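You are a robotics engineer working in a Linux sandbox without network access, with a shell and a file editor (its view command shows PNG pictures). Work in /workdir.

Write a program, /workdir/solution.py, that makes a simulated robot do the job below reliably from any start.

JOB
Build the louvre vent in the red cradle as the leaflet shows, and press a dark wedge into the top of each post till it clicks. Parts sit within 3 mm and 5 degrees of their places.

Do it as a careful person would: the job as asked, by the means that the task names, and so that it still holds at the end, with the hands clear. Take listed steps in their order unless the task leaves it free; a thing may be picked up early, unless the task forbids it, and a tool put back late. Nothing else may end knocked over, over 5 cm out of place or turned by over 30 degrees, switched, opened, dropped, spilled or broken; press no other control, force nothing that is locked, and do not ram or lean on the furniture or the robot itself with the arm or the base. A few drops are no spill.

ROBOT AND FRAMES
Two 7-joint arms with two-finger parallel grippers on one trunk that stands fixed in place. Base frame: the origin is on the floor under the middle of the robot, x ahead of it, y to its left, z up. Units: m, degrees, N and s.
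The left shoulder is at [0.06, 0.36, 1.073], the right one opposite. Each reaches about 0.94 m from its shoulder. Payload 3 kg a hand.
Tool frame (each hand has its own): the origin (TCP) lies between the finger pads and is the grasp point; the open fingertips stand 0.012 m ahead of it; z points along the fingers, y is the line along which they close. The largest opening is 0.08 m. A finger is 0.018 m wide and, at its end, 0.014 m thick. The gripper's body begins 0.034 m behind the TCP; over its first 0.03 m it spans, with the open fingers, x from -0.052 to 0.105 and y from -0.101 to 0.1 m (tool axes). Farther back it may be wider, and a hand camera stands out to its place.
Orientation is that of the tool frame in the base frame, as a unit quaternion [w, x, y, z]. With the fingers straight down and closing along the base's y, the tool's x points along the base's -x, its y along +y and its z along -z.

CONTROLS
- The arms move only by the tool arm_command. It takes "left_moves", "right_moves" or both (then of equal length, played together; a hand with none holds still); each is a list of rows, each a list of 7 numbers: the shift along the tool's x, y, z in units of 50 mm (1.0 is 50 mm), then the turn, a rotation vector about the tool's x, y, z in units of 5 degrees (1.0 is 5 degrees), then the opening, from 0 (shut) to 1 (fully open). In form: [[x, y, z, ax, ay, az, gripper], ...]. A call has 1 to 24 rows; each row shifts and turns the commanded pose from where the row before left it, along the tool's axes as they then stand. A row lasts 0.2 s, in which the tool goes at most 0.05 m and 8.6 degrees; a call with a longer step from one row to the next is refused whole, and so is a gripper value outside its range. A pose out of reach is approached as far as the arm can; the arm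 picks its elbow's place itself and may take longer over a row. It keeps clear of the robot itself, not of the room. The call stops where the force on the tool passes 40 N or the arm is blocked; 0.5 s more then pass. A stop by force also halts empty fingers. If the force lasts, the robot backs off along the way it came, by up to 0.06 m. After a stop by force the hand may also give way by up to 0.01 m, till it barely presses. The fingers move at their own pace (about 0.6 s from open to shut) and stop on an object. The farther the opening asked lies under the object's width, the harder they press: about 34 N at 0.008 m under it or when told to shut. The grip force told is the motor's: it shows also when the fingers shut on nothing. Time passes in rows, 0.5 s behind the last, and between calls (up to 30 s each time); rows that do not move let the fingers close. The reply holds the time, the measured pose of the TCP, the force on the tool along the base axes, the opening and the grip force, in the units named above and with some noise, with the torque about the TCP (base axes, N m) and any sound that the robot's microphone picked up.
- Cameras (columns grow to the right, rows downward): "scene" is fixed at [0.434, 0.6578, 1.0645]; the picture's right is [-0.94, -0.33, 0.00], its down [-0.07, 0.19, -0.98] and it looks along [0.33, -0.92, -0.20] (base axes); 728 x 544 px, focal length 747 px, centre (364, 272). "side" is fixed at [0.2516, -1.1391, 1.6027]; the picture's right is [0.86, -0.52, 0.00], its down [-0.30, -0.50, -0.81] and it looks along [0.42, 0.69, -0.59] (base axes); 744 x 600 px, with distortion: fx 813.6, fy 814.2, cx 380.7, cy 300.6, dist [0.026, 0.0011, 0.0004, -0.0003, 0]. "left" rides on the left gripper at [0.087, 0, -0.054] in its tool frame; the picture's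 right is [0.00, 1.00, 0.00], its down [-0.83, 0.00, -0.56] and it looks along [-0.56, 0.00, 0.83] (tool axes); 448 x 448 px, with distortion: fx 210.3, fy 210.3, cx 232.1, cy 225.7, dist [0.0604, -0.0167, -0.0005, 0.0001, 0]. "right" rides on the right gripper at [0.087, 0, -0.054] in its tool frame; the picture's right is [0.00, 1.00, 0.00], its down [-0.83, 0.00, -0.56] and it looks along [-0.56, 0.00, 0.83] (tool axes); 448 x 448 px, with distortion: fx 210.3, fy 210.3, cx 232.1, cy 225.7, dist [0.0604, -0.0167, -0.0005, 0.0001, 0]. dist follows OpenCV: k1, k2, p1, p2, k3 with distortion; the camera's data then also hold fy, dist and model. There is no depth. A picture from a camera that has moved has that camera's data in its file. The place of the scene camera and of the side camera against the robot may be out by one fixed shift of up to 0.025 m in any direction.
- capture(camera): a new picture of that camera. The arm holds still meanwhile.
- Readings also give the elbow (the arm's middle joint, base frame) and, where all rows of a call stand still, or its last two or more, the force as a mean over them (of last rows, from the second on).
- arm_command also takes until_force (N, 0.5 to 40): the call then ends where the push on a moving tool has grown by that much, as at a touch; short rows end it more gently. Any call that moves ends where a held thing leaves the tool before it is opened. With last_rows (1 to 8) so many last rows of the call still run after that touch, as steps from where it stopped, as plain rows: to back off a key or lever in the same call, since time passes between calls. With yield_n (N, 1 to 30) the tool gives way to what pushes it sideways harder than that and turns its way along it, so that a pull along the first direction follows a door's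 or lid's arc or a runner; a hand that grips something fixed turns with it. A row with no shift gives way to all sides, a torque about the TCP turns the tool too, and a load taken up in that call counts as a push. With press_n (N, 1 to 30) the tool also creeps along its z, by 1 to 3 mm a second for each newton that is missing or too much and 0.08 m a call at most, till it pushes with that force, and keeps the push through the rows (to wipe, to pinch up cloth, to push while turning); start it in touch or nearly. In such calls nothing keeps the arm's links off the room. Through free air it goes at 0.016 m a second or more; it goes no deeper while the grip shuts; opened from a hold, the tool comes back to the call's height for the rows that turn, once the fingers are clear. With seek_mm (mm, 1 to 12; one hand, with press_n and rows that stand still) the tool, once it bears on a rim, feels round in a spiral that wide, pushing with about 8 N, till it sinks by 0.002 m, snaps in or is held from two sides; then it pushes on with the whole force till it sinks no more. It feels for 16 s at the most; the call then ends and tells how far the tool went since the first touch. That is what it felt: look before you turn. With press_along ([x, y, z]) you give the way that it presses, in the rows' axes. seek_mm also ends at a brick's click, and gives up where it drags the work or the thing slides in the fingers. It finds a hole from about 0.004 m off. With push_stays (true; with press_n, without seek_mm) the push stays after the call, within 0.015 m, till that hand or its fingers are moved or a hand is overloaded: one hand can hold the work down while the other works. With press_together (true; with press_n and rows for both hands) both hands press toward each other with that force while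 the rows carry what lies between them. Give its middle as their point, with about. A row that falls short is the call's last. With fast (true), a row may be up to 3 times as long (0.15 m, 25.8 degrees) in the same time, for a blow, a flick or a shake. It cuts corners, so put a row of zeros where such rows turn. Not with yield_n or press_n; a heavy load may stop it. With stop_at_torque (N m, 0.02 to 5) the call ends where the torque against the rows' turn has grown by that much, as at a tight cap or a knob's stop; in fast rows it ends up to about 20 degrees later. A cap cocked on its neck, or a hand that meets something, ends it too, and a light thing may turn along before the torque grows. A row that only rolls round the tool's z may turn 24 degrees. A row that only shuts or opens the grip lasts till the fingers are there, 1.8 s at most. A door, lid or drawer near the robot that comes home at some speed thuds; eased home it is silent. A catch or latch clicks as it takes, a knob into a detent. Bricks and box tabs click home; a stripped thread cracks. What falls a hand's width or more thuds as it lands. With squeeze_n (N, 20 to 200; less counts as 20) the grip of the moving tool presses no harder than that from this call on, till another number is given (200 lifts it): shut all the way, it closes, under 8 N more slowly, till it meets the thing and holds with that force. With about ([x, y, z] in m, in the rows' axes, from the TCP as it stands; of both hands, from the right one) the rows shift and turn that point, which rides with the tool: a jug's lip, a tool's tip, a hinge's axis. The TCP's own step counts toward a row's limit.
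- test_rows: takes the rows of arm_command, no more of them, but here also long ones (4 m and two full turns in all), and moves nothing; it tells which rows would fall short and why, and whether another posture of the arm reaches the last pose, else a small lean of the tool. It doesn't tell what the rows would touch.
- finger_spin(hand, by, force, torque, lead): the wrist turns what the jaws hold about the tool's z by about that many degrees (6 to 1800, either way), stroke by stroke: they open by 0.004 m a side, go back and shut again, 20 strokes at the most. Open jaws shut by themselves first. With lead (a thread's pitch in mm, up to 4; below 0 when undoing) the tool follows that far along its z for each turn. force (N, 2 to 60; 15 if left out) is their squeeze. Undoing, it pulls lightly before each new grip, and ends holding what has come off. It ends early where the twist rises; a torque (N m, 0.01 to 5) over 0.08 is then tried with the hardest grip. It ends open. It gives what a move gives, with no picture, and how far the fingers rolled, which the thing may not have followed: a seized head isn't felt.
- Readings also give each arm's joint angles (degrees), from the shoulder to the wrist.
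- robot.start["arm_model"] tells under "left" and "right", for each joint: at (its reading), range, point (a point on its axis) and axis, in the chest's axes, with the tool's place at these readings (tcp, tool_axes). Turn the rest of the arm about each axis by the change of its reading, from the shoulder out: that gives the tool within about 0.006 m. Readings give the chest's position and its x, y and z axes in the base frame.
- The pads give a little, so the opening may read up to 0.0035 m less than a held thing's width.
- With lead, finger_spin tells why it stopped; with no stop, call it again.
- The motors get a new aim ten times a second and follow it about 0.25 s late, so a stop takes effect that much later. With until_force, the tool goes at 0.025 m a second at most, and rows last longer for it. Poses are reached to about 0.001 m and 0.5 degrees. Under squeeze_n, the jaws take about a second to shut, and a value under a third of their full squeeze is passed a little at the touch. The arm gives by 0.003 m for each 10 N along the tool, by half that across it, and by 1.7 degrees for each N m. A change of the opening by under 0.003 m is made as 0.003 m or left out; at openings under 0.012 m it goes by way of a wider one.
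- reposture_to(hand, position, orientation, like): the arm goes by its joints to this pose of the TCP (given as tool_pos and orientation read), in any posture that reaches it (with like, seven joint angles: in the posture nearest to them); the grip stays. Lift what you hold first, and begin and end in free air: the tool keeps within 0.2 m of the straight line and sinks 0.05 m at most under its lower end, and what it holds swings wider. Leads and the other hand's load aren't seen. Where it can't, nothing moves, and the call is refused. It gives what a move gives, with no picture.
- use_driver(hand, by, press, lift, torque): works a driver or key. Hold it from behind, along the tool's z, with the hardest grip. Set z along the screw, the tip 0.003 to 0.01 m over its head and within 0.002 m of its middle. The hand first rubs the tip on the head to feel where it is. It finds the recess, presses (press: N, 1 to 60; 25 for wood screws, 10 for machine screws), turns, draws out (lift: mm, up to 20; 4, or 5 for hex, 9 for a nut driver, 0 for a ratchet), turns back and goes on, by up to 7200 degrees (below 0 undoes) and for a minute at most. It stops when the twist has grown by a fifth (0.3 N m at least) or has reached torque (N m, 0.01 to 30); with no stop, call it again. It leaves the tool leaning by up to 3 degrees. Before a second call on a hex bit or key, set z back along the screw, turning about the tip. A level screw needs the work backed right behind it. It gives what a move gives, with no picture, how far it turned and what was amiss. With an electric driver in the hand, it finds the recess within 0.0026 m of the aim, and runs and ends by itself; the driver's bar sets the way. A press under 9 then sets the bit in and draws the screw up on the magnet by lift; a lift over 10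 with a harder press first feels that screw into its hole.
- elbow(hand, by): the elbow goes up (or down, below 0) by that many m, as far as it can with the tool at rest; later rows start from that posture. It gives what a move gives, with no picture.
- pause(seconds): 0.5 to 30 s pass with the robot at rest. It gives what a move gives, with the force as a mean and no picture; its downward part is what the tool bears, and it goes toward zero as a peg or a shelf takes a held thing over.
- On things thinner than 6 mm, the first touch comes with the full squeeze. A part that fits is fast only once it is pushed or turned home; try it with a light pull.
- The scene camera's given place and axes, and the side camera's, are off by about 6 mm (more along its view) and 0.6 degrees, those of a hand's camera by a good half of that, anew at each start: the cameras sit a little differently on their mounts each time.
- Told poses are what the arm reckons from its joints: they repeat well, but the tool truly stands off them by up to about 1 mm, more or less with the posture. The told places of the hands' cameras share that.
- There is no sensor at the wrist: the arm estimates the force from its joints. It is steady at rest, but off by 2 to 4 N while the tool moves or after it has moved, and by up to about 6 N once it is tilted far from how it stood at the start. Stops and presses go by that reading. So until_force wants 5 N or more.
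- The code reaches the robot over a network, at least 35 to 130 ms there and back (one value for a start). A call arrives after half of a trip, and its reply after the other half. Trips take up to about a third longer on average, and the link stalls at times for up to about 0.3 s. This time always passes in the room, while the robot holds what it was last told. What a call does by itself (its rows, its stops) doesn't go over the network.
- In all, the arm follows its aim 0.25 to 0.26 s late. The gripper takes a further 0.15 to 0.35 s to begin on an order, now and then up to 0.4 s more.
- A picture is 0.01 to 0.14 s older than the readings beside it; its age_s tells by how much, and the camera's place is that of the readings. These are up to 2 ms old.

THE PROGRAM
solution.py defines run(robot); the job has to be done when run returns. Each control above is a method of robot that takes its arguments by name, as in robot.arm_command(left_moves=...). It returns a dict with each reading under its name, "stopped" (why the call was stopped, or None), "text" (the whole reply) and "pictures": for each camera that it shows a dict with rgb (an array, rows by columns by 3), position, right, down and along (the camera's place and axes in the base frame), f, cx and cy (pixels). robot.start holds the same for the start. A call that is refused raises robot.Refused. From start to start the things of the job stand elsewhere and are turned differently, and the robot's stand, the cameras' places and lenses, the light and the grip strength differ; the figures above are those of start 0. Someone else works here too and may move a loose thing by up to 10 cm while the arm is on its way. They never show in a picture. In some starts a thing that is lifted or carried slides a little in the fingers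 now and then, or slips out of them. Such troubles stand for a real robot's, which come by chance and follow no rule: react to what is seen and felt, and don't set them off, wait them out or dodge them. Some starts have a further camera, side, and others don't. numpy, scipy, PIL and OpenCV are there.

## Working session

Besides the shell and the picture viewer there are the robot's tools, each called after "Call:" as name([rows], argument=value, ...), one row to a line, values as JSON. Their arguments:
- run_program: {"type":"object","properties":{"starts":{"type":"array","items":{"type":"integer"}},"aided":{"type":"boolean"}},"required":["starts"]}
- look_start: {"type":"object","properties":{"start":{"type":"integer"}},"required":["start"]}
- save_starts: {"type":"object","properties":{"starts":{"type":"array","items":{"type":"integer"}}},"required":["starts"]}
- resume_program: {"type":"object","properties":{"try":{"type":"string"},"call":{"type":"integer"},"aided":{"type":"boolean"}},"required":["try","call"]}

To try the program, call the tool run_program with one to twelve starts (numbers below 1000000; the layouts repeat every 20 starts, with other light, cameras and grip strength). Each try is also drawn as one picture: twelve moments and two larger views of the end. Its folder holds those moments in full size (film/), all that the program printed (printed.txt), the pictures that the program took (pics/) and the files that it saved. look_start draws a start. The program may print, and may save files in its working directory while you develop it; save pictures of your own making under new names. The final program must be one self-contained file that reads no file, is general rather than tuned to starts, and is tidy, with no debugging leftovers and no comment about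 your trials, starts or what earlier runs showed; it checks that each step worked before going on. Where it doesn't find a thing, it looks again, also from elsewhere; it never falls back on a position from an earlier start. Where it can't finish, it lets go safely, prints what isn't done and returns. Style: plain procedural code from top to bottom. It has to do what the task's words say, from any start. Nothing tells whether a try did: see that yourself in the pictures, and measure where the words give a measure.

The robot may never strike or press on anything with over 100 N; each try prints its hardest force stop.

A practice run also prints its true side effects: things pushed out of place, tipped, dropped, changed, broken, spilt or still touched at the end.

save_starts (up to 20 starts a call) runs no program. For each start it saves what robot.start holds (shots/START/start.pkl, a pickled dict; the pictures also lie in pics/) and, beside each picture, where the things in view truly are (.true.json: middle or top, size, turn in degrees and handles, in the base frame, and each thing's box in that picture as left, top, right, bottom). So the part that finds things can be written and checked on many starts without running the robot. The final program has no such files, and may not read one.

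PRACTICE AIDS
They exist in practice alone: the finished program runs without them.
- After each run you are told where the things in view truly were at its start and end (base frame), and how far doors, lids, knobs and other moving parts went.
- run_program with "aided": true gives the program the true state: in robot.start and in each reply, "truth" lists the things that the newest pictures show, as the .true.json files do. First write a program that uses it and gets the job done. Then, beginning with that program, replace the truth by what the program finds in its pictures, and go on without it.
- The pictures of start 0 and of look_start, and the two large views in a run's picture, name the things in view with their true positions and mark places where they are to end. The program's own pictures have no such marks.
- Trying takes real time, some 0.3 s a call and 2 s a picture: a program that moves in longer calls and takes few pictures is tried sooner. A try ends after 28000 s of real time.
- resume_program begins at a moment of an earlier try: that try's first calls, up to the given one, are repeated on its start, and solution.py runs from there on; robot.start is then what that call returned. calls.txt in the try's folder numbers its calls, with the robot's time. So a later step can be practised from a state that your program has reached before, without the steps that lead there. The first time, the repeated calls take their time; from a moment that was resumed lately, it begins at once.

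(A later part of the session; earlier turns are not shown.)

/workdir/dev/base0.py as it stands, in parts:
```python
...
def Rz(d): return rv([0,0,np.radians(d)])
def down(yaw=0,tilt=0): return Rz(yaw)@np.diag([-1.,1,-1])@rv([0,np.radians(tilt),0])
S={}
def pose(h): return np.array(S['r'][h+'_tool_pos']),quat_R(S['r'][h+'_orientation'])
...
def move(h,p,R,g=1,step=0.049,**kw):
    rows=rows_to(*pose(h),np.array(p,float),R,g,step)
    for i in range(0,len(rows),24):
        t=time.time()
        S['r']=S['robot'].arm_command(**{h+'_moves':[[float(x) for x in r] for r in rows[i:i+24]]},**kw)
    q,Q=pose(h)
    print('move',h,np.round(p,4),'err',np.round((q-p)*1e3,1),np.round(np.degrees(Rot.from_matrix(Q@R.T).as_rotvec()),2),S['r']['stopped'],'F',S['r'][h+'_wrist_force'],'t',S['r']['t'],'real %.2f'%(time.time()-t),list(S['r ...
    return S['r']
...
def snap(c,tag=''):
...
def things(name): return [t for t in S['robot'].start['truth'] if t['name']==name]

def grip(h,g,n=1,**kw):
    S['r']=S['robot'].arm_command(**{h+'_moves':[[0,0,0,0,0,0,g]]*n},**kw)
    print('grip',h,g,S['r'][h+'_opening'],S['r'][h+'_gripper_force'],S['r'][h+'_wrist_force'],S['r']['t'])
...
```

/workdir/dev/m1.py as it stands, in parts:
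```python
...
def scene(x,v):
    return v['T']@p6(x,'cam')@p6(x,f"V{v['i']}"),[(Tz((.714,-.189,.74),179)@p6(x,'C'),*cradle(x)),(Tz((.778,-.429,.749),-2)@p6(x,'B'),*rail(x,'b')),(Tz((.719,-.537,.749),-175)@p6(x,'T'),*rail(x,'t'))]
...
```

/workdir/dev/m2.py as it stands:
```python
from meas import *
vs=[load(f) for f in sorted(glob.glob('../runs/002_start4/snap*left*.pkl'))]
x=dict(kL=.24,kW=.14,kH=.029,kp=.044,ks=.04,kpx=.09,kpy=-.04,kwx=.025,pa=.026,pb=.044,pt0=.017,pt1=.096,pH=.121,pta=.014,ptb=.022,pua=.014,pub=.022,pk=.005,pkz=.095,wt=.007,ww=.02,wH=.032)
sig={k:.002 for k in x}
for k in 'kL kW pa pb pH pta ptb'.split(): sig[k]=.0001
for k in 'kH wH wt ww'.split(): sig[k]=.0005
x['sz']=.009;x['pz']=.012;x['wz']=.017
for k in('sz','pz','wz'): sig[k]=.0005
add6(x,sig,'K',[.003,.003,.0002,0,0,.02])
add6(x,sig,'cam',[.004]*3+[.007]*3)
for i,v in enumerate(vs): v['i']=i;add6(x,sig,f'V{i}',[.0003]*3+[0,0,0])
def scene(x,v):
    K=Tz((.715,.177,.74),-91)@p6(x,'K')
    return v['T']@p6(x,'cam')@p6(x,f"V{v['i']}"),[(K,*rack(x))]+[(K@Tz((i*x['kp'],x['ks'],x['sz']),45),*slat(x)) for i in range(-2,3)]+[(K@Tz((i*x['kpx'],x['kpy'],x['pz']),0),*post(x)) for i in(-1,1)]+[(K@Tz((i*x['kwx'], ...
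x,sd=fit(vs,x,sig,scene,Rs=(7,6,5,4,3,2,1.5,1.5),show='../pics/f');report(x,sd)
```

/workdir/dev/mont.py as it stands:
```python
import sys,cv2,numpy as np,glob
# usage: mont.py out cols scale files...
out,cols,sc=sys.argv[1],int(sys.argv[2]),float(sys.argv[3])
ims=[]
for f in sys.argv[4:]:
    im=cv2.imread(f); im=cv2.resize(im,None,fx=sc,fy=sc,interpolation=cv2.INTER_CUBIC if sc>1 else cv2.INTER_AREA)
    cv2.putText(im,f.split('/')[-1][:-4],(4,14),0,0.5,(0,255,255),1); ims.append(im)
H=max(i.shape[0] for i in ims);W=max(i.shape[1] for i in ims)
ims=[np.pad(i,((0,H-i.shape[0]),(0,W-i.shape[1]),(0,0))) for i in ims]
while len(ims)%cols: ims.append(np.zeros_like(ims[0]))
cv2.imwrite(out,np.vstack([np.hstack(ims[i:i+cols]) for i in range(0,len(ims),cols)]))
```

```bash
cd /workdir/dev; sed -i "s/for k in 'kL kW pa pb pH pta ptb'/for k in 'pa pb pH pta ptb'/; s/pt0=.017,pt1=.096/pt0=.0175,pt1=.0975/; s/sig={k:.002 for k in x}/sig={k:.002 for k in x};sig['pua']=.0002;sig['pkz']=.01;sig['kpy']=sig['ks']=.0001/; s/pkz=.095/pkz=.1/" m2.py; python3 m2.py;  cd ..; python3 -c "
import cv2,numpy as np
cv2.imwrite('pics/a.png',np.hstack([cv2.imread('pics/f0.png')[400:1000,600:1300],cv2.imread('pics/f5.png')[50:650,650:1300],cv2.imread('pics/f2.png')[300:900,400:900]]))"
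```

```text
n 4316 med 0.151
kL=236.66(0.37) kW=136.15(0.27) kH=29.05(0.27) kp=44.08(0.06) ks=40.03(0.09) kpx=90.29(0.13) kpy=-40.05(0.08) kwx=25.00(0.12) pa=26.03(0.08) pb=44.02(0.08) pt0=17.41(0.30) pt1=97.11(0.24) pH=121.01(0.10) pta=14.00(0.10) ptb=22.00(0.10) pua=14.01(0.14) pub=22.00(0.17) pk=13.81(0.25) pkz=97.43(0.38) wt=6.39(0.21) ww=19.66(0.31) wH=32.11(0.39) sz=8.49(0.28) pz=12.10(0.30) wz=17.11(0.39) K_x=-0.33(0.25) K_y=0.90(0.24) K_z=-0.04(0.19) K_c=3.93(1.71) cam_x=-4.04(0.36) cam_y=0.57(0.33) cam_z=0.06(0.36) cam_a=5.73(0.97) cam_b=-4.80(1.32) cam_c=2.43(1.26)
```

View /workdir/pics/a.png

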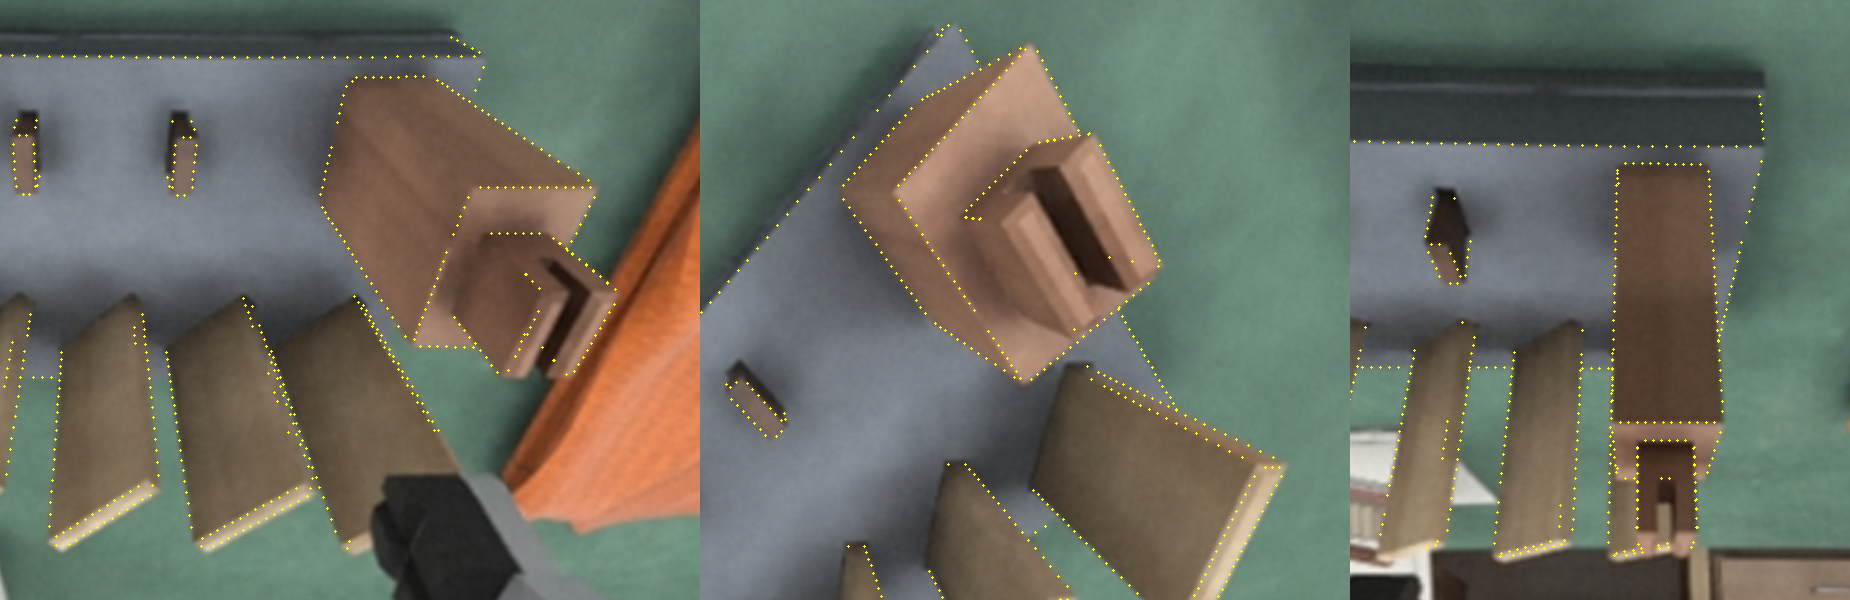

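```bash
cd /workdir; python3 - <<'E'
import cv2,numpy as np,glob
def crop(f,x0,y0,x1,y1,s): return cv2.resize(cv2.imread(f)[y0:y1,x0:x1],None,fx=s,fy=s,interpolation=cv2.INTER_CUBIC)
a=crop('runs/002_start4/pics/007_right.png',80,270,180,370,6)
b=crop('runs/003_start0/pics/006_left.png',160,280,300,380,6)
c=crop('shots/12/pics/000_scene.png',400,0,728,300,2)
cv2.imwrite('pics/a.png',np.hstack([a,b,c]))
E
```

```text
(no output)
```

View /workdir/pics/a.png

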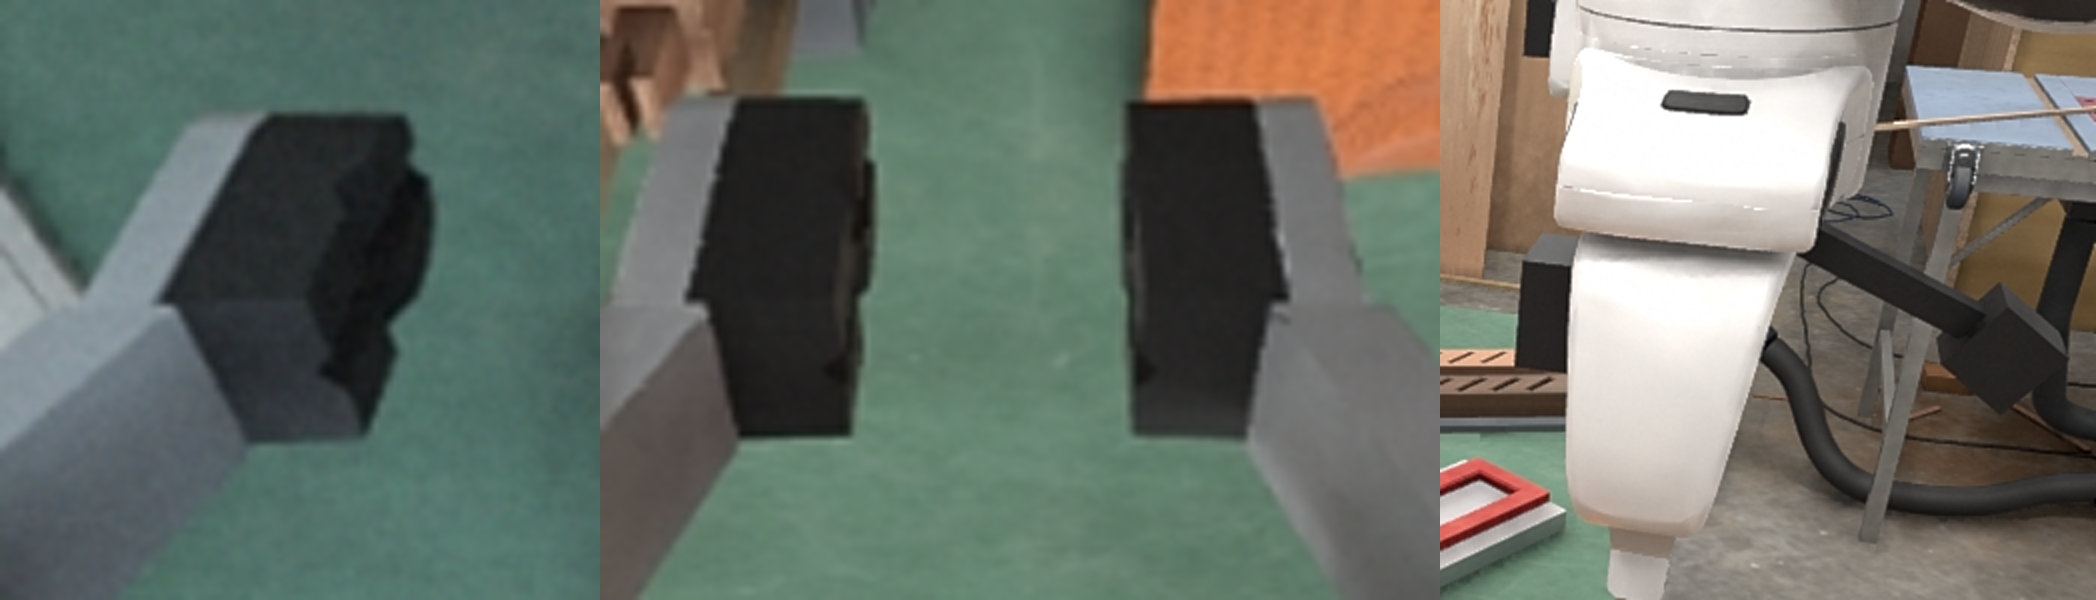

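```bash
cd /workdir; cat > dev/e3.py <<'E'
def st(h,tag=''):
    r=S['r'];print('  ',tag,r['t'],r[h+'_tool_pos'],r[h+'_orientation'],'F',r[h+'_wrist_force'],'T',r[h+'_wrist_torque'],r[h+'_opening'],r['stopped'],[ (k,r[k]) for k in r if 'sound' in k or 'hear' in k])
def fine(h,p,R,g):
    move(h,p,R,g,step=0.02); S['r']=S['robot'].pause(seconds=0.5); move(h,p,R,g)
def carry(h,a,Ra,b,Rb,o,above=0.015,f=10):
    a=np.array(a);b=np.array(b);up=np.array([0,0,1.])
    move(h,[a[0],a[1],0.97],Ra,o); fine(h,a+up*0.03,Ra,o); fine(h,a,Ra,o); grip(h,0); snap(h,'held')
    move(h,a+up*0.03,Ra,0,step=0.01); move(h,[a[0],a[1],1.0],Ra,0)
    move(h,[b[0],b[1],1.0],Rb,0); fine(h,b+up*(above+0.01),Rb,0); snap(h,'above')
    move(h,b-up*0.012,Rb,0,step=0.005,until_force=f); st(h,'touch')
    S['r']=S['robot'].arm_command(**{h+'_moves':[[0,0,0,0,0,0,0]]*5},press_n=10,seek_mm=4); print(S['r']['text'][:600]); st(h,'seek')
    snap(h,'in')
    grip(h,o); p,R=pose(h); move(h,p+up*0.05,R,o,step=0.02); snap(h,'out'); move(h,[p[0],p[1],0.97],R,o)
def run(robot):
    S['robot']=robot; S['r']=robot.start; h='right'
    for tgt in ([0.70,-0.3,0.95],[0.75,-0.4,0.9]):
        move(h,tgt,down(0)); 
        for i in range(4): S['r']=robot.pause(seconds=0.5); st(h,'settle')
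    for i in range(4):
        S['r']=robot.arm_command(right_moves=[[0.01,0,0,0,0,0,1]]); st(h,'step .5mm')
    for i in range(3):
        S['r']=robot.arm_command(right_moves=[[0,0,0,0,0,0.05,1]]); st(h,'step .25deg')
    c=things('red vent cradle')[0]; b=things('dark bottom rail')[0]
    C=np.array(c['centre']);Y=c['yaw']-180;ax=Rz(Y)[:,0]
    carry(h,np.array(b['centre'])+[0,0,0.01],down(b['yaw']),[C[0],C[1],0.783],down(Y),0.9)
    sl=sorted(things('pale slat'),key=lambda t:t['centre'][1])
    for i in (0,1):
        p=C+ax*0.034*(i-1);carry(h,np.array(sl[i]['centre'])+[0,0,0.04],down(sl[i]['yaw']),[p[0],p[1],0.786-0.016+0.095],down(Y+45),0.3,above=0.016)
    ps=sorted(things('tenoned post'),key=lambda t:t['centre'][1])
    a=np.array(ps[1]['centre'])+[0,0,0.03]; move('left',a+[0,0,0.1],down(ps[1]['yaw']+90),0.7);move('left',a,down(ps[1]['yaw']+90),0.7,step=0.02);grip('left',0);move('left',a+[0,0,0.15],down(ps[1]['yaw']+90),0,step=0.02);move('left',[0.5,0.5,1.1],down(0),0)
    p=C-ax*0.113;carry(h,np.array(ps[0]['centre'])+[0,0,0.03],down(ps[0]['yaw']+90),[p[0],p[1],0.786-0.017+0.09],down(Y+90),0.7,above=0.017)
    w=sorted(things('dark wedge'),key=lambda t:t['centre'][1])[0];a=np.array(w['centre'])+[0,0,0.016];R=down(w['yaw']+90)
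    move(h,a+[0,0,0.18],R,0.3);fine(h,a+[0,0,0.03],R,0.3);snap(h,'w');fine(h,a,R,0.3);snap(h,'w');grip(h,0);move(h,a+[0,0,0.03],R,0,step=0.01);snap(h,'w');move(h,a+[0,0,0.2],R,0)
    move(h,[0.5,-0.05,1.05],down(0),0)
    cam=robot.start['pictures']['scene']; P=np.array(cam['position'])+np.array(cam['along'])*0.33;print(P)
    move('left',[0.3,0.8,1.3],down(0),0)
    for yw in (20,110): move(h,P+[0,0,0.04],down(yw),0);snap('scene','w')
    R=down(Y+90);move(h,[p[0],p[1],1.0],R,0);fine(h,[p[0],p[1],0.89+0.032+0.005],R,0);snap(h,'above')
    move(h,[p[0],p[1],0.89],R,0,step=0.005,until_force=6); st(h,'touch');snap(h,'in')
    grip(h,0.3); q,R=pose(h); move(h,q+[0,0,0.03],R,0.3);snap(h,'out');grip(h,0)
    move(h,q,R,0,step=0.005,until_force=5); st(h,'touch')
    for i in range(22):
        S['r']=robot.arm_command(right_moves=[[0,0,0.02,0,0,0,0]]); st(h,'press')
        if S['r']['stopped']: break
    print(S['r']['text'])
    move(h,q+[0,0,0.04],R,0);snap(h,'out');move(h,q+[0,0,0.1],R,0)
    move(h,q+[0,0.0,0.02]+Rz(Y)[:,1]*0.04,down(Y+90,-20),1);snap(h,'out');move(h,q+[0,0,0.1],R,1)
E
cat dev/base0.py dev/e3.py > solution.py
```

```text
(no output)
```

Call:
run_program(starts=[1], aided=true)

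```text
start 1: the program ran to its end; ended at 227 s after 170 calls; force stops 1, the hardest at 41 N; side effects: lv post0 is still touched; picture: runs/004_start1/film.png
truly, at the start (base frame, m): red vent cradle middle [0.703, -0.249, 0.755], turned 134.0 degrees; dark bottom rail middle [0.741, -0.49, 0.762], turned -7.0 degrees; light top rail middle [0.769, -0.62, 0.759], turned 162.0 degrees; pale slat middle [0.765, 0.16, 0.804], turned -47.0 degrees; pale slat middle [0.763, 0.116, 0.804], turned -47.0 degrees; pale slat middle [0.762, 0.072, 0.804], turned -47.0 degrees; pale slat middle [0.76, 0.028, 0.804], turned -47.0 degrees; pale slat middle [0.758, -0.016, 0.804], turned -47.0 degrees; tenoned post middle [0.685, 0.165, 0.812], turned -92.0 degrees; tenoned post middle [0.678, -0.015, 0.812], turned -92.0 degrees; dark wedge middle [0.682, 0.1, 0.773], turned -92.0 degrees; dark wedge middle [0.681, 0.05, 0.773], turned -92.0 degrees; slat rack middle [0.722, 0.073, 0.754], turned -92.0 degrees; orange work shirt middle [0.723, 0.43, 0.751], its own corners (two of the hem, then the upper outer ends) [[0.88, 0.476, 0.748], [0.88, 0.384, 0.75], [0.778, 0.33, 0.75], [0.778, 0.531, 0.75]], the middle of its top edge [0.906, 0.43, 0.742], 29% lying open; vent rail board middle [0.736, -0.532, 0.744], turned -97.0 degrees
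truly, at the end (base frame, m): red vent cradle middle [0.701, -0.25, 0.755], turned 134.0 degrees; dark bottom rail middle [0.701, -0.25, 0.773], turned -46.0 degrees; light top rail middle [0.769, -0.62, 0.759], turned 162.0 degrees; pale slat middle [0.765, 0.16, 0.804], turned -47.0 degrees; pale slat middle [0.763, 0.116, 0.804], turned -47.0 degrees; pale slat middle [0.762, 0.072, 0.804], turned -47.0 degrees; pale slat middle [0.76, 0.028, 0.804], turned -47.0 degrees; pale slat middle [0.677, -0.226, 0.825], turned -1.0 degrees; tenoned post middle [0.299, 0.8, 1.272], turned -90.0 degrees; tenoned post middle [0.622, -0.169, 0.829], turned -46.0 degrees; dark wedge middle [0.683, 0.1, 0.773], turned -92.0 degrees; dark wedge middle [0.625, -0.167, 0.892], turned -46.0 degrees; slat rack middle [0.722, 0.073, 0.754], turned -92.0 degrees; louvre vent leaflet middle [1.035, -0.197, 0.873], turned -82.0 degrees
7, 0.9202] [0.002, -0.375, 0.927, 0.004] F [-4.1, -2.1, 30.8] T [-0.2, -0.15, -0.05] 0.0 None []
   press 219.1 [0.6249, -0.1664, 0.9203] [0.002, -0.375, 0.927, 0.004] F [-3.9, -3.2, 32.7] T [-0.21, -0.11, -0.01] 0.0 None []
   press 220.0 [0.6251, -0.1665, 0.9203] [0.002, -0.375, 0.927, 0.004] F [-4.7, -2.9, 35.1] T [-0.22, -0.1, 0.02] 0.0 None []
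   press 220.8 [0.6253, -0.1665, 0.9203] [0.002, -0.375, 0.927, 0.004] F [-4.8, -3.3, 37.2] T [-0.2, -0.08, 0.01] 0.0 None []
   press 221.9 [0.6266, -0.1655, 0.9205] [0.002, -0.375, 0.927, 0.004] F [0.0, 0.7, 3.4] T [-0.05, -0.11, 0.04] 0.0004 stopped in row 1 (right hand): the force on the tool passed its limit at 41 N (the readings are from after the stop); the commanded pose is now the measured one []
t: 221.9
left_tool_pos: [0.2996, 0.7998, 1.3005]
left_orientation: [0.002, 0.0, 1.0, 0.0]
left_wrist_force: [-1.2, 0.5, -2.3]
left_wrist_torque: [-0.08, 0.09, 0.14]
left_opening: 0.026
left_gripper_force: 44.6
left_joint angles: [-15.9, -11.4, -39.7, 94.2, -7.1, 94.4, -55.6]
left_elbow: [0.0448, 0.4112, 1.3949]
right_tool_pos: [0.6266, -0.1655, 0.9205]
right_orientation: [0.002, -0.375, 0.927, 0.004]
right_wrist_force: [0.0, 0.7, 3.4]
right_wrist_torque: [-0.05, -0.11, 0.04]
right_opening: 0.0004
right_gripper_force: 0.3
right_joint angles: [-48.7, 68.4, 84.6, 110.7, -71.1, 77.4, 15.0]
right_elbow: [0.318, -0.529, 1.1821]
right joints allow a turn about the tool's z of: [130.0, -220.0]
chest position: [-0.0001, -0.0002, 1.0729]
chest axes: [[1.0, 0.0, 0.0001], [0.0, 1.0, 0.0], [-0.0001, 0.0, 1.0]]
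stops so far: 1, the hardest at 41 N
stopped in row 1 (right hand): the force on the tool passed its limit at 41 N (the readings are from after the stop); the commanded pose is now the measured one
move right [ 0.6244 -0.1678  0.9494] err [-0.5  0.  -0.8] [-0.11 -0.04  0.  ] None F [-0.7, 1.2, 0.1] t 222.8 real 2.39 [] [-49.7, 67.4, 87.7, 110.4, -69.0, 80.2, 14.4]
snap 25 right out real 0.75
move right [ 0.6244 -0.1678  1.0094] err [-0.7 -0.4  0.2] [-0.04  0.11  0.  ] None F [-1.8, 0.5, -0.3] t 223.9 real 1.81 [] [-50.4, 64.4, 93.2, 107.7, -64.2, 85.1, 12.9]
move right [ 0.6532 -0.14    0.9294] err [ 1.  -0.6  0.3] [-0.05 -0.14 -0.12] None F [0.4, -2.1, 1.7] t 225.7 real 2.14 [] [-53.2, 73.5, 84.7, 115.7, -83.8, 59.1, 18.9]
snap 26 right out real 0.82
move right [ 0.6244 -0.1678  1.0094] err [-0.4  0.5 -0.5] [-0.04  0.11  0.  ] None F [-1.7, 1.0, 1.2] t 227.2 real 1.88 [] [-50.2, 63.6, 92.5, 107.6, -63.6, 84.3, 12.5]
```

```bash
cd /workdir; f=runs/004_start1/printed.txt; grep -E 'settle|step' $f | cut -c1-130; grep -E 'touch|seek|sound|grip .* 0 ' $f | cut -c1-260; grep -E '  press' $f | cut -c1-42,70-100; grep -E '^move' $f | awk -F'err' '{print substr($1,1,40), substr($2,1,60)}' | sed -n '3,22p'; P=runs/004_start1/pics; python3 dev/mont.py pics/a.png 5 0.9 $(ls $P/*right.png | tail -8) ; python3 - <<'E'
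import cv2,numpy as np,glob
a=cv2.imread('pics/a.png')
fs=sorted(glob.glob('runs/004_start1/pics/*scene.png'))[1:]
for i,f in enumerate(fs):
    a[403:,403*(3+i):403*(4+i)]=cv2.resize(cv2.imread(f)[120:300,274:454],(403,403),interpolation=cv2.INTER_CUBIC)
cv2.imwrite('pics/a.png',a)
E
```

```text
   settle 2.5 [0.6991, -0.2996, 0.9499] [0.0, 0.0, 1.0, 0.0] F [-2.2, -1.0, 0.2] T [0.02, -0.29, -0.05] 0.08 None []
   settle 3.6 [0.6991, -0.2996, 0.9498] [0.0, 0.0, 1.0, 0.0] F [-2.2, -1.1, 0.1] T [0.02, -0.27, -0.04] 0.08 None []
   settle 4.7 [0.6991, -0.2996, 0.9499] [0.0, 0.0, 1.0, 0.0] F [-2.2, -1.1, 0.1] T [0.0, -0.28, -0.04] 0.08 None []
   settle 5.8 [0.6991, -0.2996, 0.9499] [0.0, 0.0, 1.0, 0.0] F [-2.2, -1.0, 0.1] T [0.01, -0.29, -0.06] 0.08 None []
   settle 8.1 [0.7502, -0.4002, 0.9002] [0.0, 0.0, 1.0, 0.0] F [-1.4, -0.4, -0.7] T [-0.1, -0.33, -0.06] 0.08 None []
   settle 9.2 [0.7502, -0.4002, 0.9002] [0.0, 0.0, 1.0, 0.0] F [-1.4, -0.4, -0.7] T [-0.09, -0.31, -0.05] 0.08 None []
   settle 10.3 [0.7502, -0.4002, 0.9002] [0.0, 0.0, 1.0, 0.0] F [-1.4, -0.5, -0.7] T [-0.09, -0.32, -0.06] 0.08 None []
   settle 11.5 [0.7502, -0.4002, 0.9002] [0.0, 0.0, 1.0, 0.0] F [-1.4, -0.4, -0.8] T [-0.1, -0.32, -0.07] 0.08 None []
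   step .5mm 12.3 [0.7502, -0.4002, 0.9002] [0.0, 0.0, 1.0, 0.0] F [-1.4, -0.4, -0.8] T [-0.08, -0.3, -0.06] 0.08 None []
   step .5mm 13.1 [0.7502, -0.4002, 0.9002] [0.0, 0.0, 1.0, 0.0] F [-1.4, -0.4, -0.8] T [-0.1, -0.32, -0.06] 0.08 None []
   step .5mm 14.0 [0.749, -0.4006, 0.9002] [0.0, 0.0, 1.0, 0.0] F [-1.8, -0.3, -1.1] T [0.06, -0.29, -0.24] 0.08 None []
   step .5mm 15.0 [0.749, -0.4005, 0.9001] [0.0, 0.0, 1.0, 0.0] F [-1.8, -0.3, -1.2] T [0.06, -0.29, -0.23] 0.08 None []
   step .25deg 15.8 [0.749, -0.4005, 0.9001] [0.0, 0.0, 1.0, 0.0] F [-1.8, -0.3, -1.1] T [0.07, -0.29, -0.23] 0.08 None []
   step .25deg 16.6 [0.749, -0.4005, 0.9001] [0.0, 0.004, 1.0, 0.0] F [-1.9, -0.2, -1.0] T [0.11, -0.26, -0.2] 0.08 None []
   step .25deg 17.5 [0.749, -0.4005, 0.9001] [0.0, 0.004, 1.0, 0.0] F [-1.9, -0.3, -1.1] T [0.12, -0.28, -0.19] 0.08 None []
grip right 0 0.0437 43.8 [-0.6, 0.7, 0.9] 28.0
   touch 39.1 [0.7031, -0.249, 0.7914] [-0.001, 0.391, 0.92, 0.0] F [-0.8, -0.1, -0.7] T [-0.03, -0.16, -0.06] 0.0437 stopped in row 6 (right hand): the force on the tool changed by as much as was asked; the commanded pose now lies on the row's line, as far al
   seek 57.1 [0.7005, -0.2501, 0.7826] [0.005, 0.387, 0.922, 0.001] F [8.4, 1.0, 4.6] T [-0.05, -0.08, 0.51] 0.0437 None []
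grip right 0 0.006 43.8 [-0.8, -0.3, 0.1] 70.9
   touch 80.7 [0.6801, -0.2247, 0.8811] [-0.001, 0.008, 1.0, 0.001] F [-0.1, 0.6, 0.8] T [-0.03, -0.2, -0.1] 0.006 stopped in row 5 (right hand): the force on the tool changed by as much as was asked; the commanded pose now lies on the row's line, as far along
   seek 86.5 [0.6763, -0.2259, 0.8647] [-0.001, 0.008, 1.0, 0.0] F [0.3, 0.8, 0.9] T [-0.13, -0.01, -0.16] 0.006 stopped in row 5 (right hand): it sank and bears again, or is held from two sides; the commanded pose is now the measured one []
grip right 0 0.0 33.9 [-0.4, 1.0, 0.1] 101.9
   touch 114.0 [0.7032, -0.2493, 0.853] [0.0, 0.009, 1.0, 0.0] F [0.4, -0.8, 0.8] T [-0.14, -0.02, 0.04] 0.0 None []
   seek 124.9 [0.7108, -0.2522, 0.799] [-0.014, 0.028, 1.0, 0.005] F [-0.2, 0.6, 1.8] T [0.02, -0.13, -0.01] 0.0 stopped in row 5 (right hand): it sank and bears again, or is held from two sides; the commanded pose is now the measured one []
grip left 0 0.026 43.7 [-0.1, 0.0, -3.4] 133.5
grip right 0 0.026 44.5 [-0.5, 1.1, 0.4] 148.7
   touch 159.0 [0.6243, -0.1666, 0.8755] [-0.004, -0.375, 0.927, -0.001] F [-0.6, -0.1, 0.6] T [-0.03, -0.19, 0.0] 0.026 stopped in row 5 (right hand): the force on the tool changed by as much as was asked; the commanded pose now lies on the row's line, as far
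   seek 165.8 [0.6221, -0.1695, 0.8585] [-0.001, -0.375, 0.927, 0.002] F [-1.7, -0.5, 1.7] T [-0.01, -0.25, 0.09] 0.026 stopped in row 5 (right hand): it sank and bears again, or is held from two sides; the commanded pose is now the measured one []
grip right 0 0.0056 44.1 [-0.6, -0.3, 1.0] 180.6
   touch 200.7 [0.6244, -0.1678, 0.9095] [-0.001, -0.375, 0.927, 0.004] F [0.6, -0.3, 1.0] T [0.05, 0.16, 0.11] 0.0056 stopped in row 6 (right hand): the force on the tool changed by as much as was asked; the commanded pose now lies on the row's line, as far a
grip right 0 0.0 30.0 [-0.6, -0.5, -0.4] 204.3
   touch 206.1 [0.6246, -0.1677, 0.9217] [-0.001, -0.375, 0.927, 0.004] F [-1.0, 0.6, 1.2] T [-0.03, -0.26, 0.06] 0.0 stopped in row 6 (right hand): the force on the tool changed by as much as was asked; the commanded pose now lies on the row's line, as far al
   press 206.9 [0.6246, -0.1676, 0.9216] [4] F [-1.2, 0.5, 2.7] T [-0.03,
   press 207.8 [0.6246, -0.1674, 0.9216] [4] F [-1.3, 0.4, 4.7] T [-0.05,
   press 208.6 [0.6245, -0.1671, 0.9214] [F [-1.5, 0.2, 6.9] T [-0.04, -0
   press 209.4 [0.6248, -0.167, 0.9204] [-] F [-1.5, 0.0, 6.8] T [0.0, -0
   press 210.2 [0.6248, -0.1668, 0.9204] [F [-2.0, -0.3, 9.4] T [-0.01, -
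   press 211.0 [0.6246, -0.1669, 0.9204] [F [-0.3, 0.1, 11.1] T [-0.04, -
   press 211.8 [0.6249, -0.1666, 0.9204] [F [-2.2, -0.8, 13.5] T [-0.04, 
   press 212.6 [0.6249, -0.1671, 0.9204] [] F [-1.4, 0.5, 15.2] T [-0.03,
   press 213.4 [0.6247, -0.1669, 0.9203] [] F [-1.7, -0.3, 17.6] T [-0.06
   press 214.3 [0.625, -0.1665, 0.9203] [0 [-3.2, -1.3, 20.7] T [-0.16, -
   press 215.1 [0.6247, -0.1668, 0.9203] [] F [-2.5, -1.4, 22.5] T [-0.16
   press 215.9 [0.6249, -0.167, 0.9203] [0 F [-3.0, -0.9, 24.4] T [-0.17,
   press 216.7 [0.6249, -0.1669, 0.9203] [] F [-3.4, -1.3, 26.5] T [-0.19
   press 217.5 [0.6248, -0.1666, 0.9202] [] F [-3.4, -2.6, 28.9] T [-0.21
   press 218.3 [0.6249, -0.1667, 0.9202] [] F [-4.1, -2.1, 30.8] T [-0.2,
   press 219.1 [0.6249, -0.1664, 0.9203] [] F [-3.9, -3.2, 32.7] T [-0.21
   press 220.0 [0.6251, -0.1665, 0.9203] [] F [-4.7, -2.9, 35.1] T [-0.22
   press 220.8 [0.6253, -0.1665, 0.9203] [] F [-4.8, -3.3, 37.2] T [-0.2,
   press 221.9 [0.6266, -0.1655, 0.9205] [] F [0.0, 0.7, 3.4] T [-0.05, -
move right [ 0.741 -0.49   0.97 ]   [-1.2 -0.5  0.2] [ 0.    0.   -0.22] None F [-1.6, 0.2, -0.
move right [ 0.741 -0.49   0.802]   [ 0.2  0.9 -0.8] [ 0.01  0.11 -0.11] None F [-0.9, 0.2, -0.
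move right [ 0.741 -0.49   0.802]   [ 0.4 -0.1  0.4] [ 0.01  0.11 -0.11] None F [-0.9, 0.1, -0.
move right [ 0.741 -0.49   0.772]   [-0.2 -0.3  0.4] [ 0.    0.   -0.11] None F [-0.5, 0.4, 1.1
move right [ 0.741 -0.49   0.772]   [-0.3  0.   0.3] [0.   0.   0.35] None F [-0.3, 0.7, 0.9] t
move right [ 0.741 -0.49   0.802]   [0.  0.1 0.3] [-0.01 -0.11 -0.11] None F [-0.6, 0.6, -1.2] 
move right [ 0.741 -0.49   1.   ]   [ 0.3  0.2 -1.8] [ 0.01  0.11 -0.11] None F [-0.1, 0.0, -1.
move right [ 0.703 -0.249  1.   ]   [-0.7 -0.1 -0.4] [-0.04 -0.11  0.35] None F [-0.9, -0.1, -1
move right [ 0.703 -0.249  0.808]   [0.5 0.  0.1] [ 0.11 -0.04 -0.16] None F [-0.9, -0.2, -0.9]
move right [ 0.703 -0.249  0.808]   [0.3 0.  0.1] [ 0.11 -0.04 -0.16] None F [-0.8, -0.2, -1.0]
move right [ 0.703 -0.249  0.771]   [ 0.1  0.  20.4] [ 0.04  0.11 -0.05] stopped in row 6 (righ
move right [ 0.7005 -0.2502  0.8326]   [-3.  -0.1 -3.8] [-0.07  0.4  -0.98] None F [0.0, -0.5, -0.
move right [ 0.7005 -0.2502  0.97  ]   [-0.5 -0.4  0.5] [ 0.06 -0.15  0.  ] None F [0.0, 0.9, -0.1
move right [ 0.758 -0.016  0.97 ]   [-0.2  0.9 -1. ] [-0.06  0.15 -0.29] None F [-1.6, 0.9, -0.
move right [ 0.758 -0.016  0.874]   [ 1.  -1.1  0.6] [-0.01  0.26  0.23] None F [-0.5, 0.9, 1.9
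move right [ 0.758 -0.016  0.874]   [ 0.4  0.1 -0.1] [ 0.12 -0.3   0.23] None F [-0.4, 1.1, 1.0
move right [ 0.758 -0.016  0.844]   [-1.   0.3 -0.1] [-0.16  0.2  -0.29] None F [-0.7, -0.2, 0.
move right [ 0.758 -0.016  0.844]   [0.2 0.3 0.3] [ 0.06 -0.15  0.08] None F [-0.8, 0.0, 0.1] t
move right [ 0.758 -0.016  0.874]   [ 0.1 -0.7 -0.9] [-0.05 -0.11 -0.03] None F [-0.8, -0.4, -0
move right [ 0.758 -0.016  1.   ]   [ 0.3 -0.1  0.5] [ 0.    0.   -0.03] None F [-0.6, 1.1, -0.
```

View /workdir/pics/a.png

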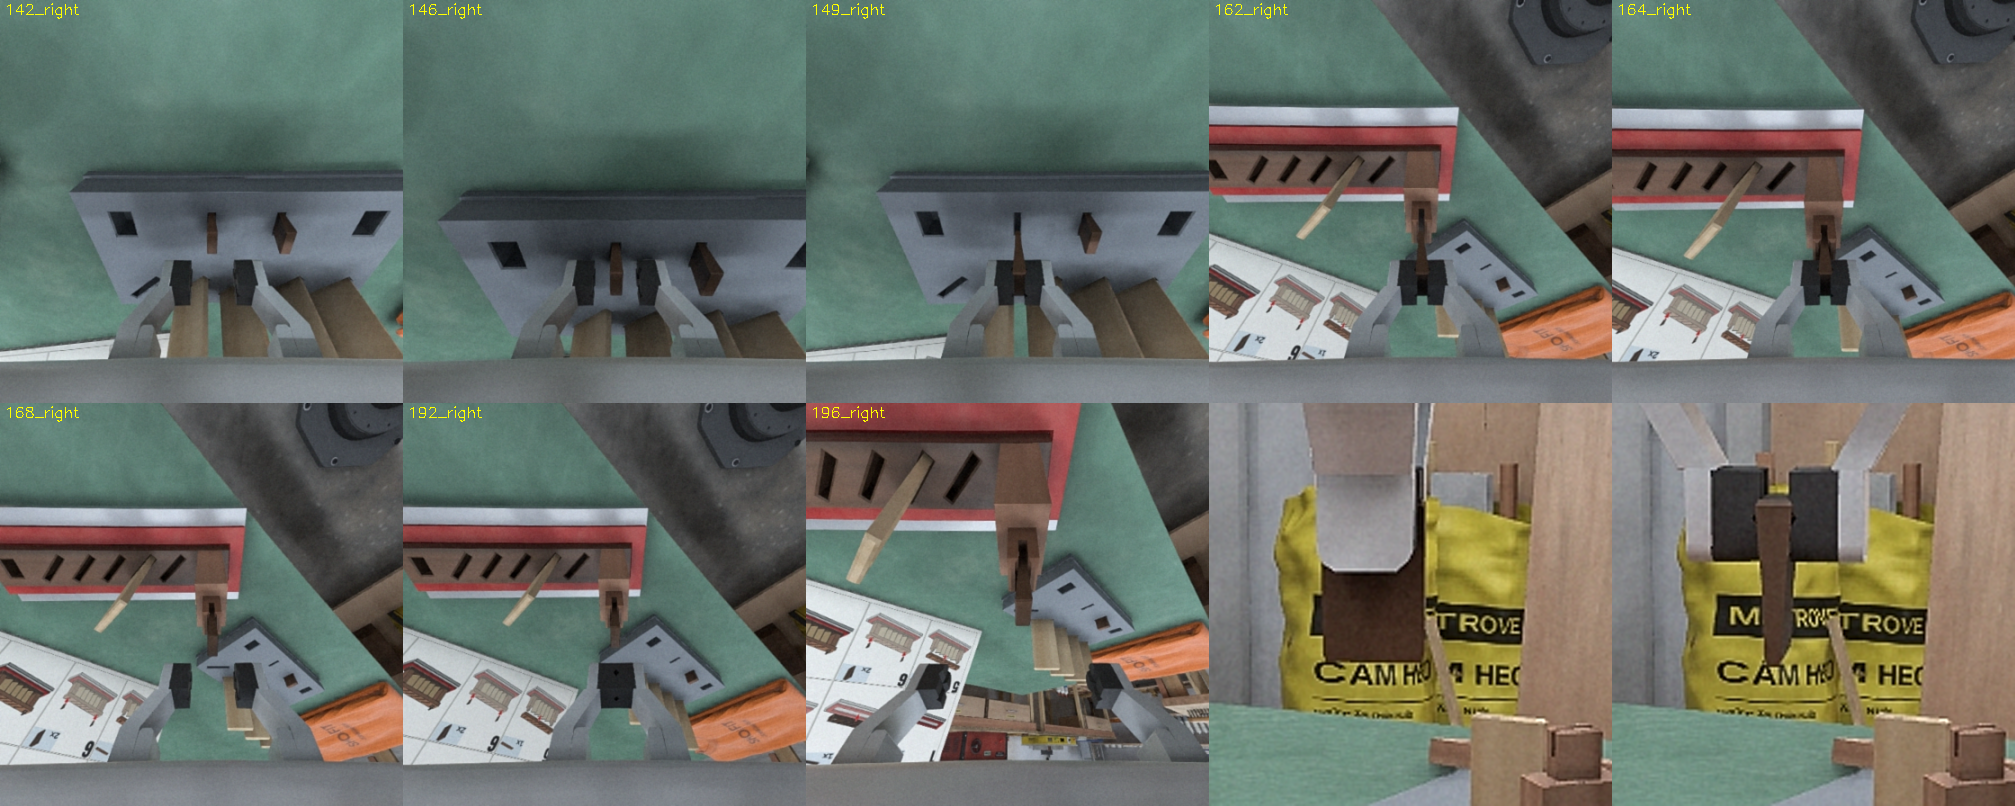

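```bash
cd /workdir; python3 - <<'E'
import cv2,numpy as np,glob
def crop(f,x0,y0,x1,y1,s,g=1): return (255*(cv2.resize(cv2.imread(f)[y0:y1,x0:x1],None,fx=s,fy=s,interpolation=cv2.INTER_CUBIC)/255.)**g).astype(np.uint8)
a=crop('runs/003_start0/pics/044_left.png',190,310,270,440,6,.6)
f=sorted(glob.glob('runs/004_start1/pics/*scene.png'))[-1]
b=crop(f,320,150,375,247,8,.6)[:776]
c=crop('runs/004_start1/pics/196_right.png',205,100,275,255,5,.6)
d=crop(f,400,230,480,327,8,.6)
cv2.imwrite('pics/a.png',np.hstack([a[:775],b[:775],c[:775],d[:775]]))
E
grep -i -E 'click|sound|heard' runs/004_start1/printed.txt | head
```

```text
(no output)
```

View /workdir/pics/a.png

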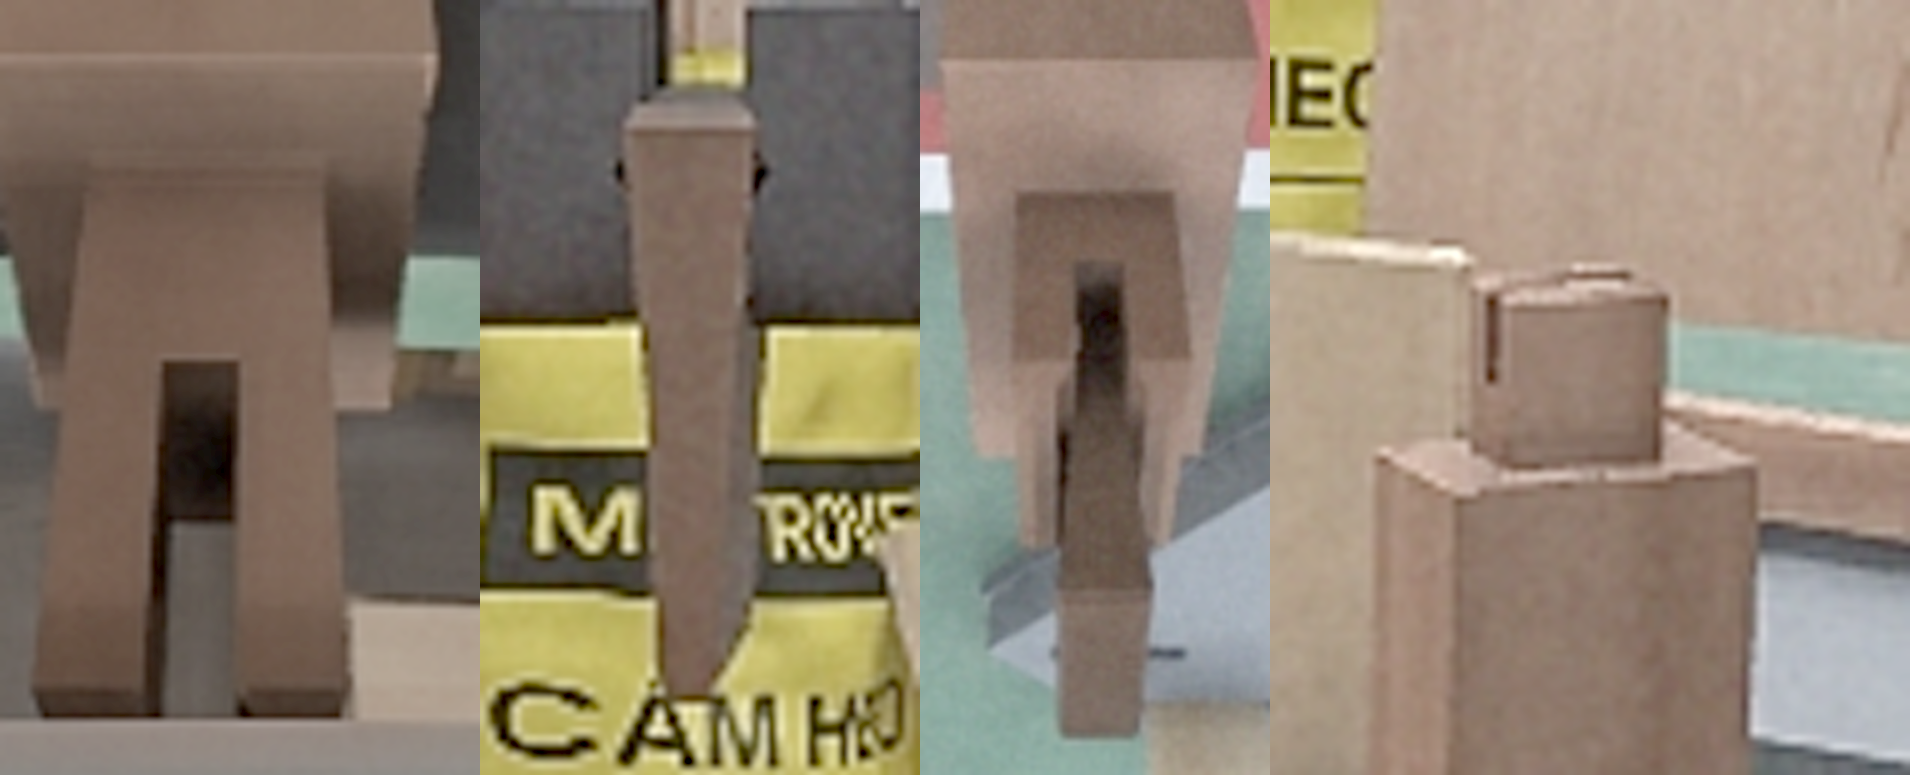

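```bash
cd /workdir; sed -n '135,146p' runs/004_start1/calls.txt; cat > dev/e4.py <<'E'
def run(robot):
    S['robot']=robot; S['r']=robot.start; h='right'
    known=set(robot.start)
    def show(tag):
        r=S['r'];print(tag,r['t'],r[h+'_tool_pos'],r[h+'_wrist_force'],r['stopped'],{k:r[k] for k in r if k not in known}, r['text'].split('chest axes')[1][70:])
    print(known); show('start')
    p,R=pose(h)
    move(h,p+[0,0,0.005],R,0)
    p,R=pose(h)
    move(h,p+[-0.0022,-0.0022,0],R,0)
    snap(h)
    p,R=pose(h)
    move(h,p+[0,0,-0.03],R,0,step=0.005,until_force=6); show('touch')
    for i in range(8):
        S['r']=robot.arm_command(right_moves=[[0,0,0.04,0,0,0,0]]); show('press')
    grip(h,0.3);show('open')
E
cat dev/base0.py dev/e4.py > solution.py; grep -n -B3 -A1 'touch 200' runs/004_start1/printed.txt | cut -c1-130
```

```text
135 196.9 s arm_command
136 198.0 s pause
137 198.8 s arm_command
138 199.0 s capture
139 200.7 s arm_command
140 200.8 s capture
141 202.1 s arm_command
142 203.0 s arm_command
143 203.2 s capture
144 204.3 s arm_command
145 206.1 s arm_command
146 206.9 s arm_command
198-move right [ 0.6245 -0.1677  0.927 ] err [-0.3 -0.1  0.5] [-0.11 -0.04  0.05] None F [-0.7, -0.5, -0.4] t 198.8 real 1.29 [] [
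199-snap 22 right above real 0.64
200-move right [ 0.6245 -0.1677  0.89  ] err [-0.1 -0.1 19.5] [0.38 0.28 0.05] stopped in row 6 (right hand): the force on the too
201:   touch 200.7 [0.6244, -0.1678, 0.9095] [-0.001, -0.375, 0.927, 0.004] F [0.6, -0.3, 1.0] T [0.05, 0.16, 0.11] 0.0056 stopped
202-snap 23 right in real 1.15
```

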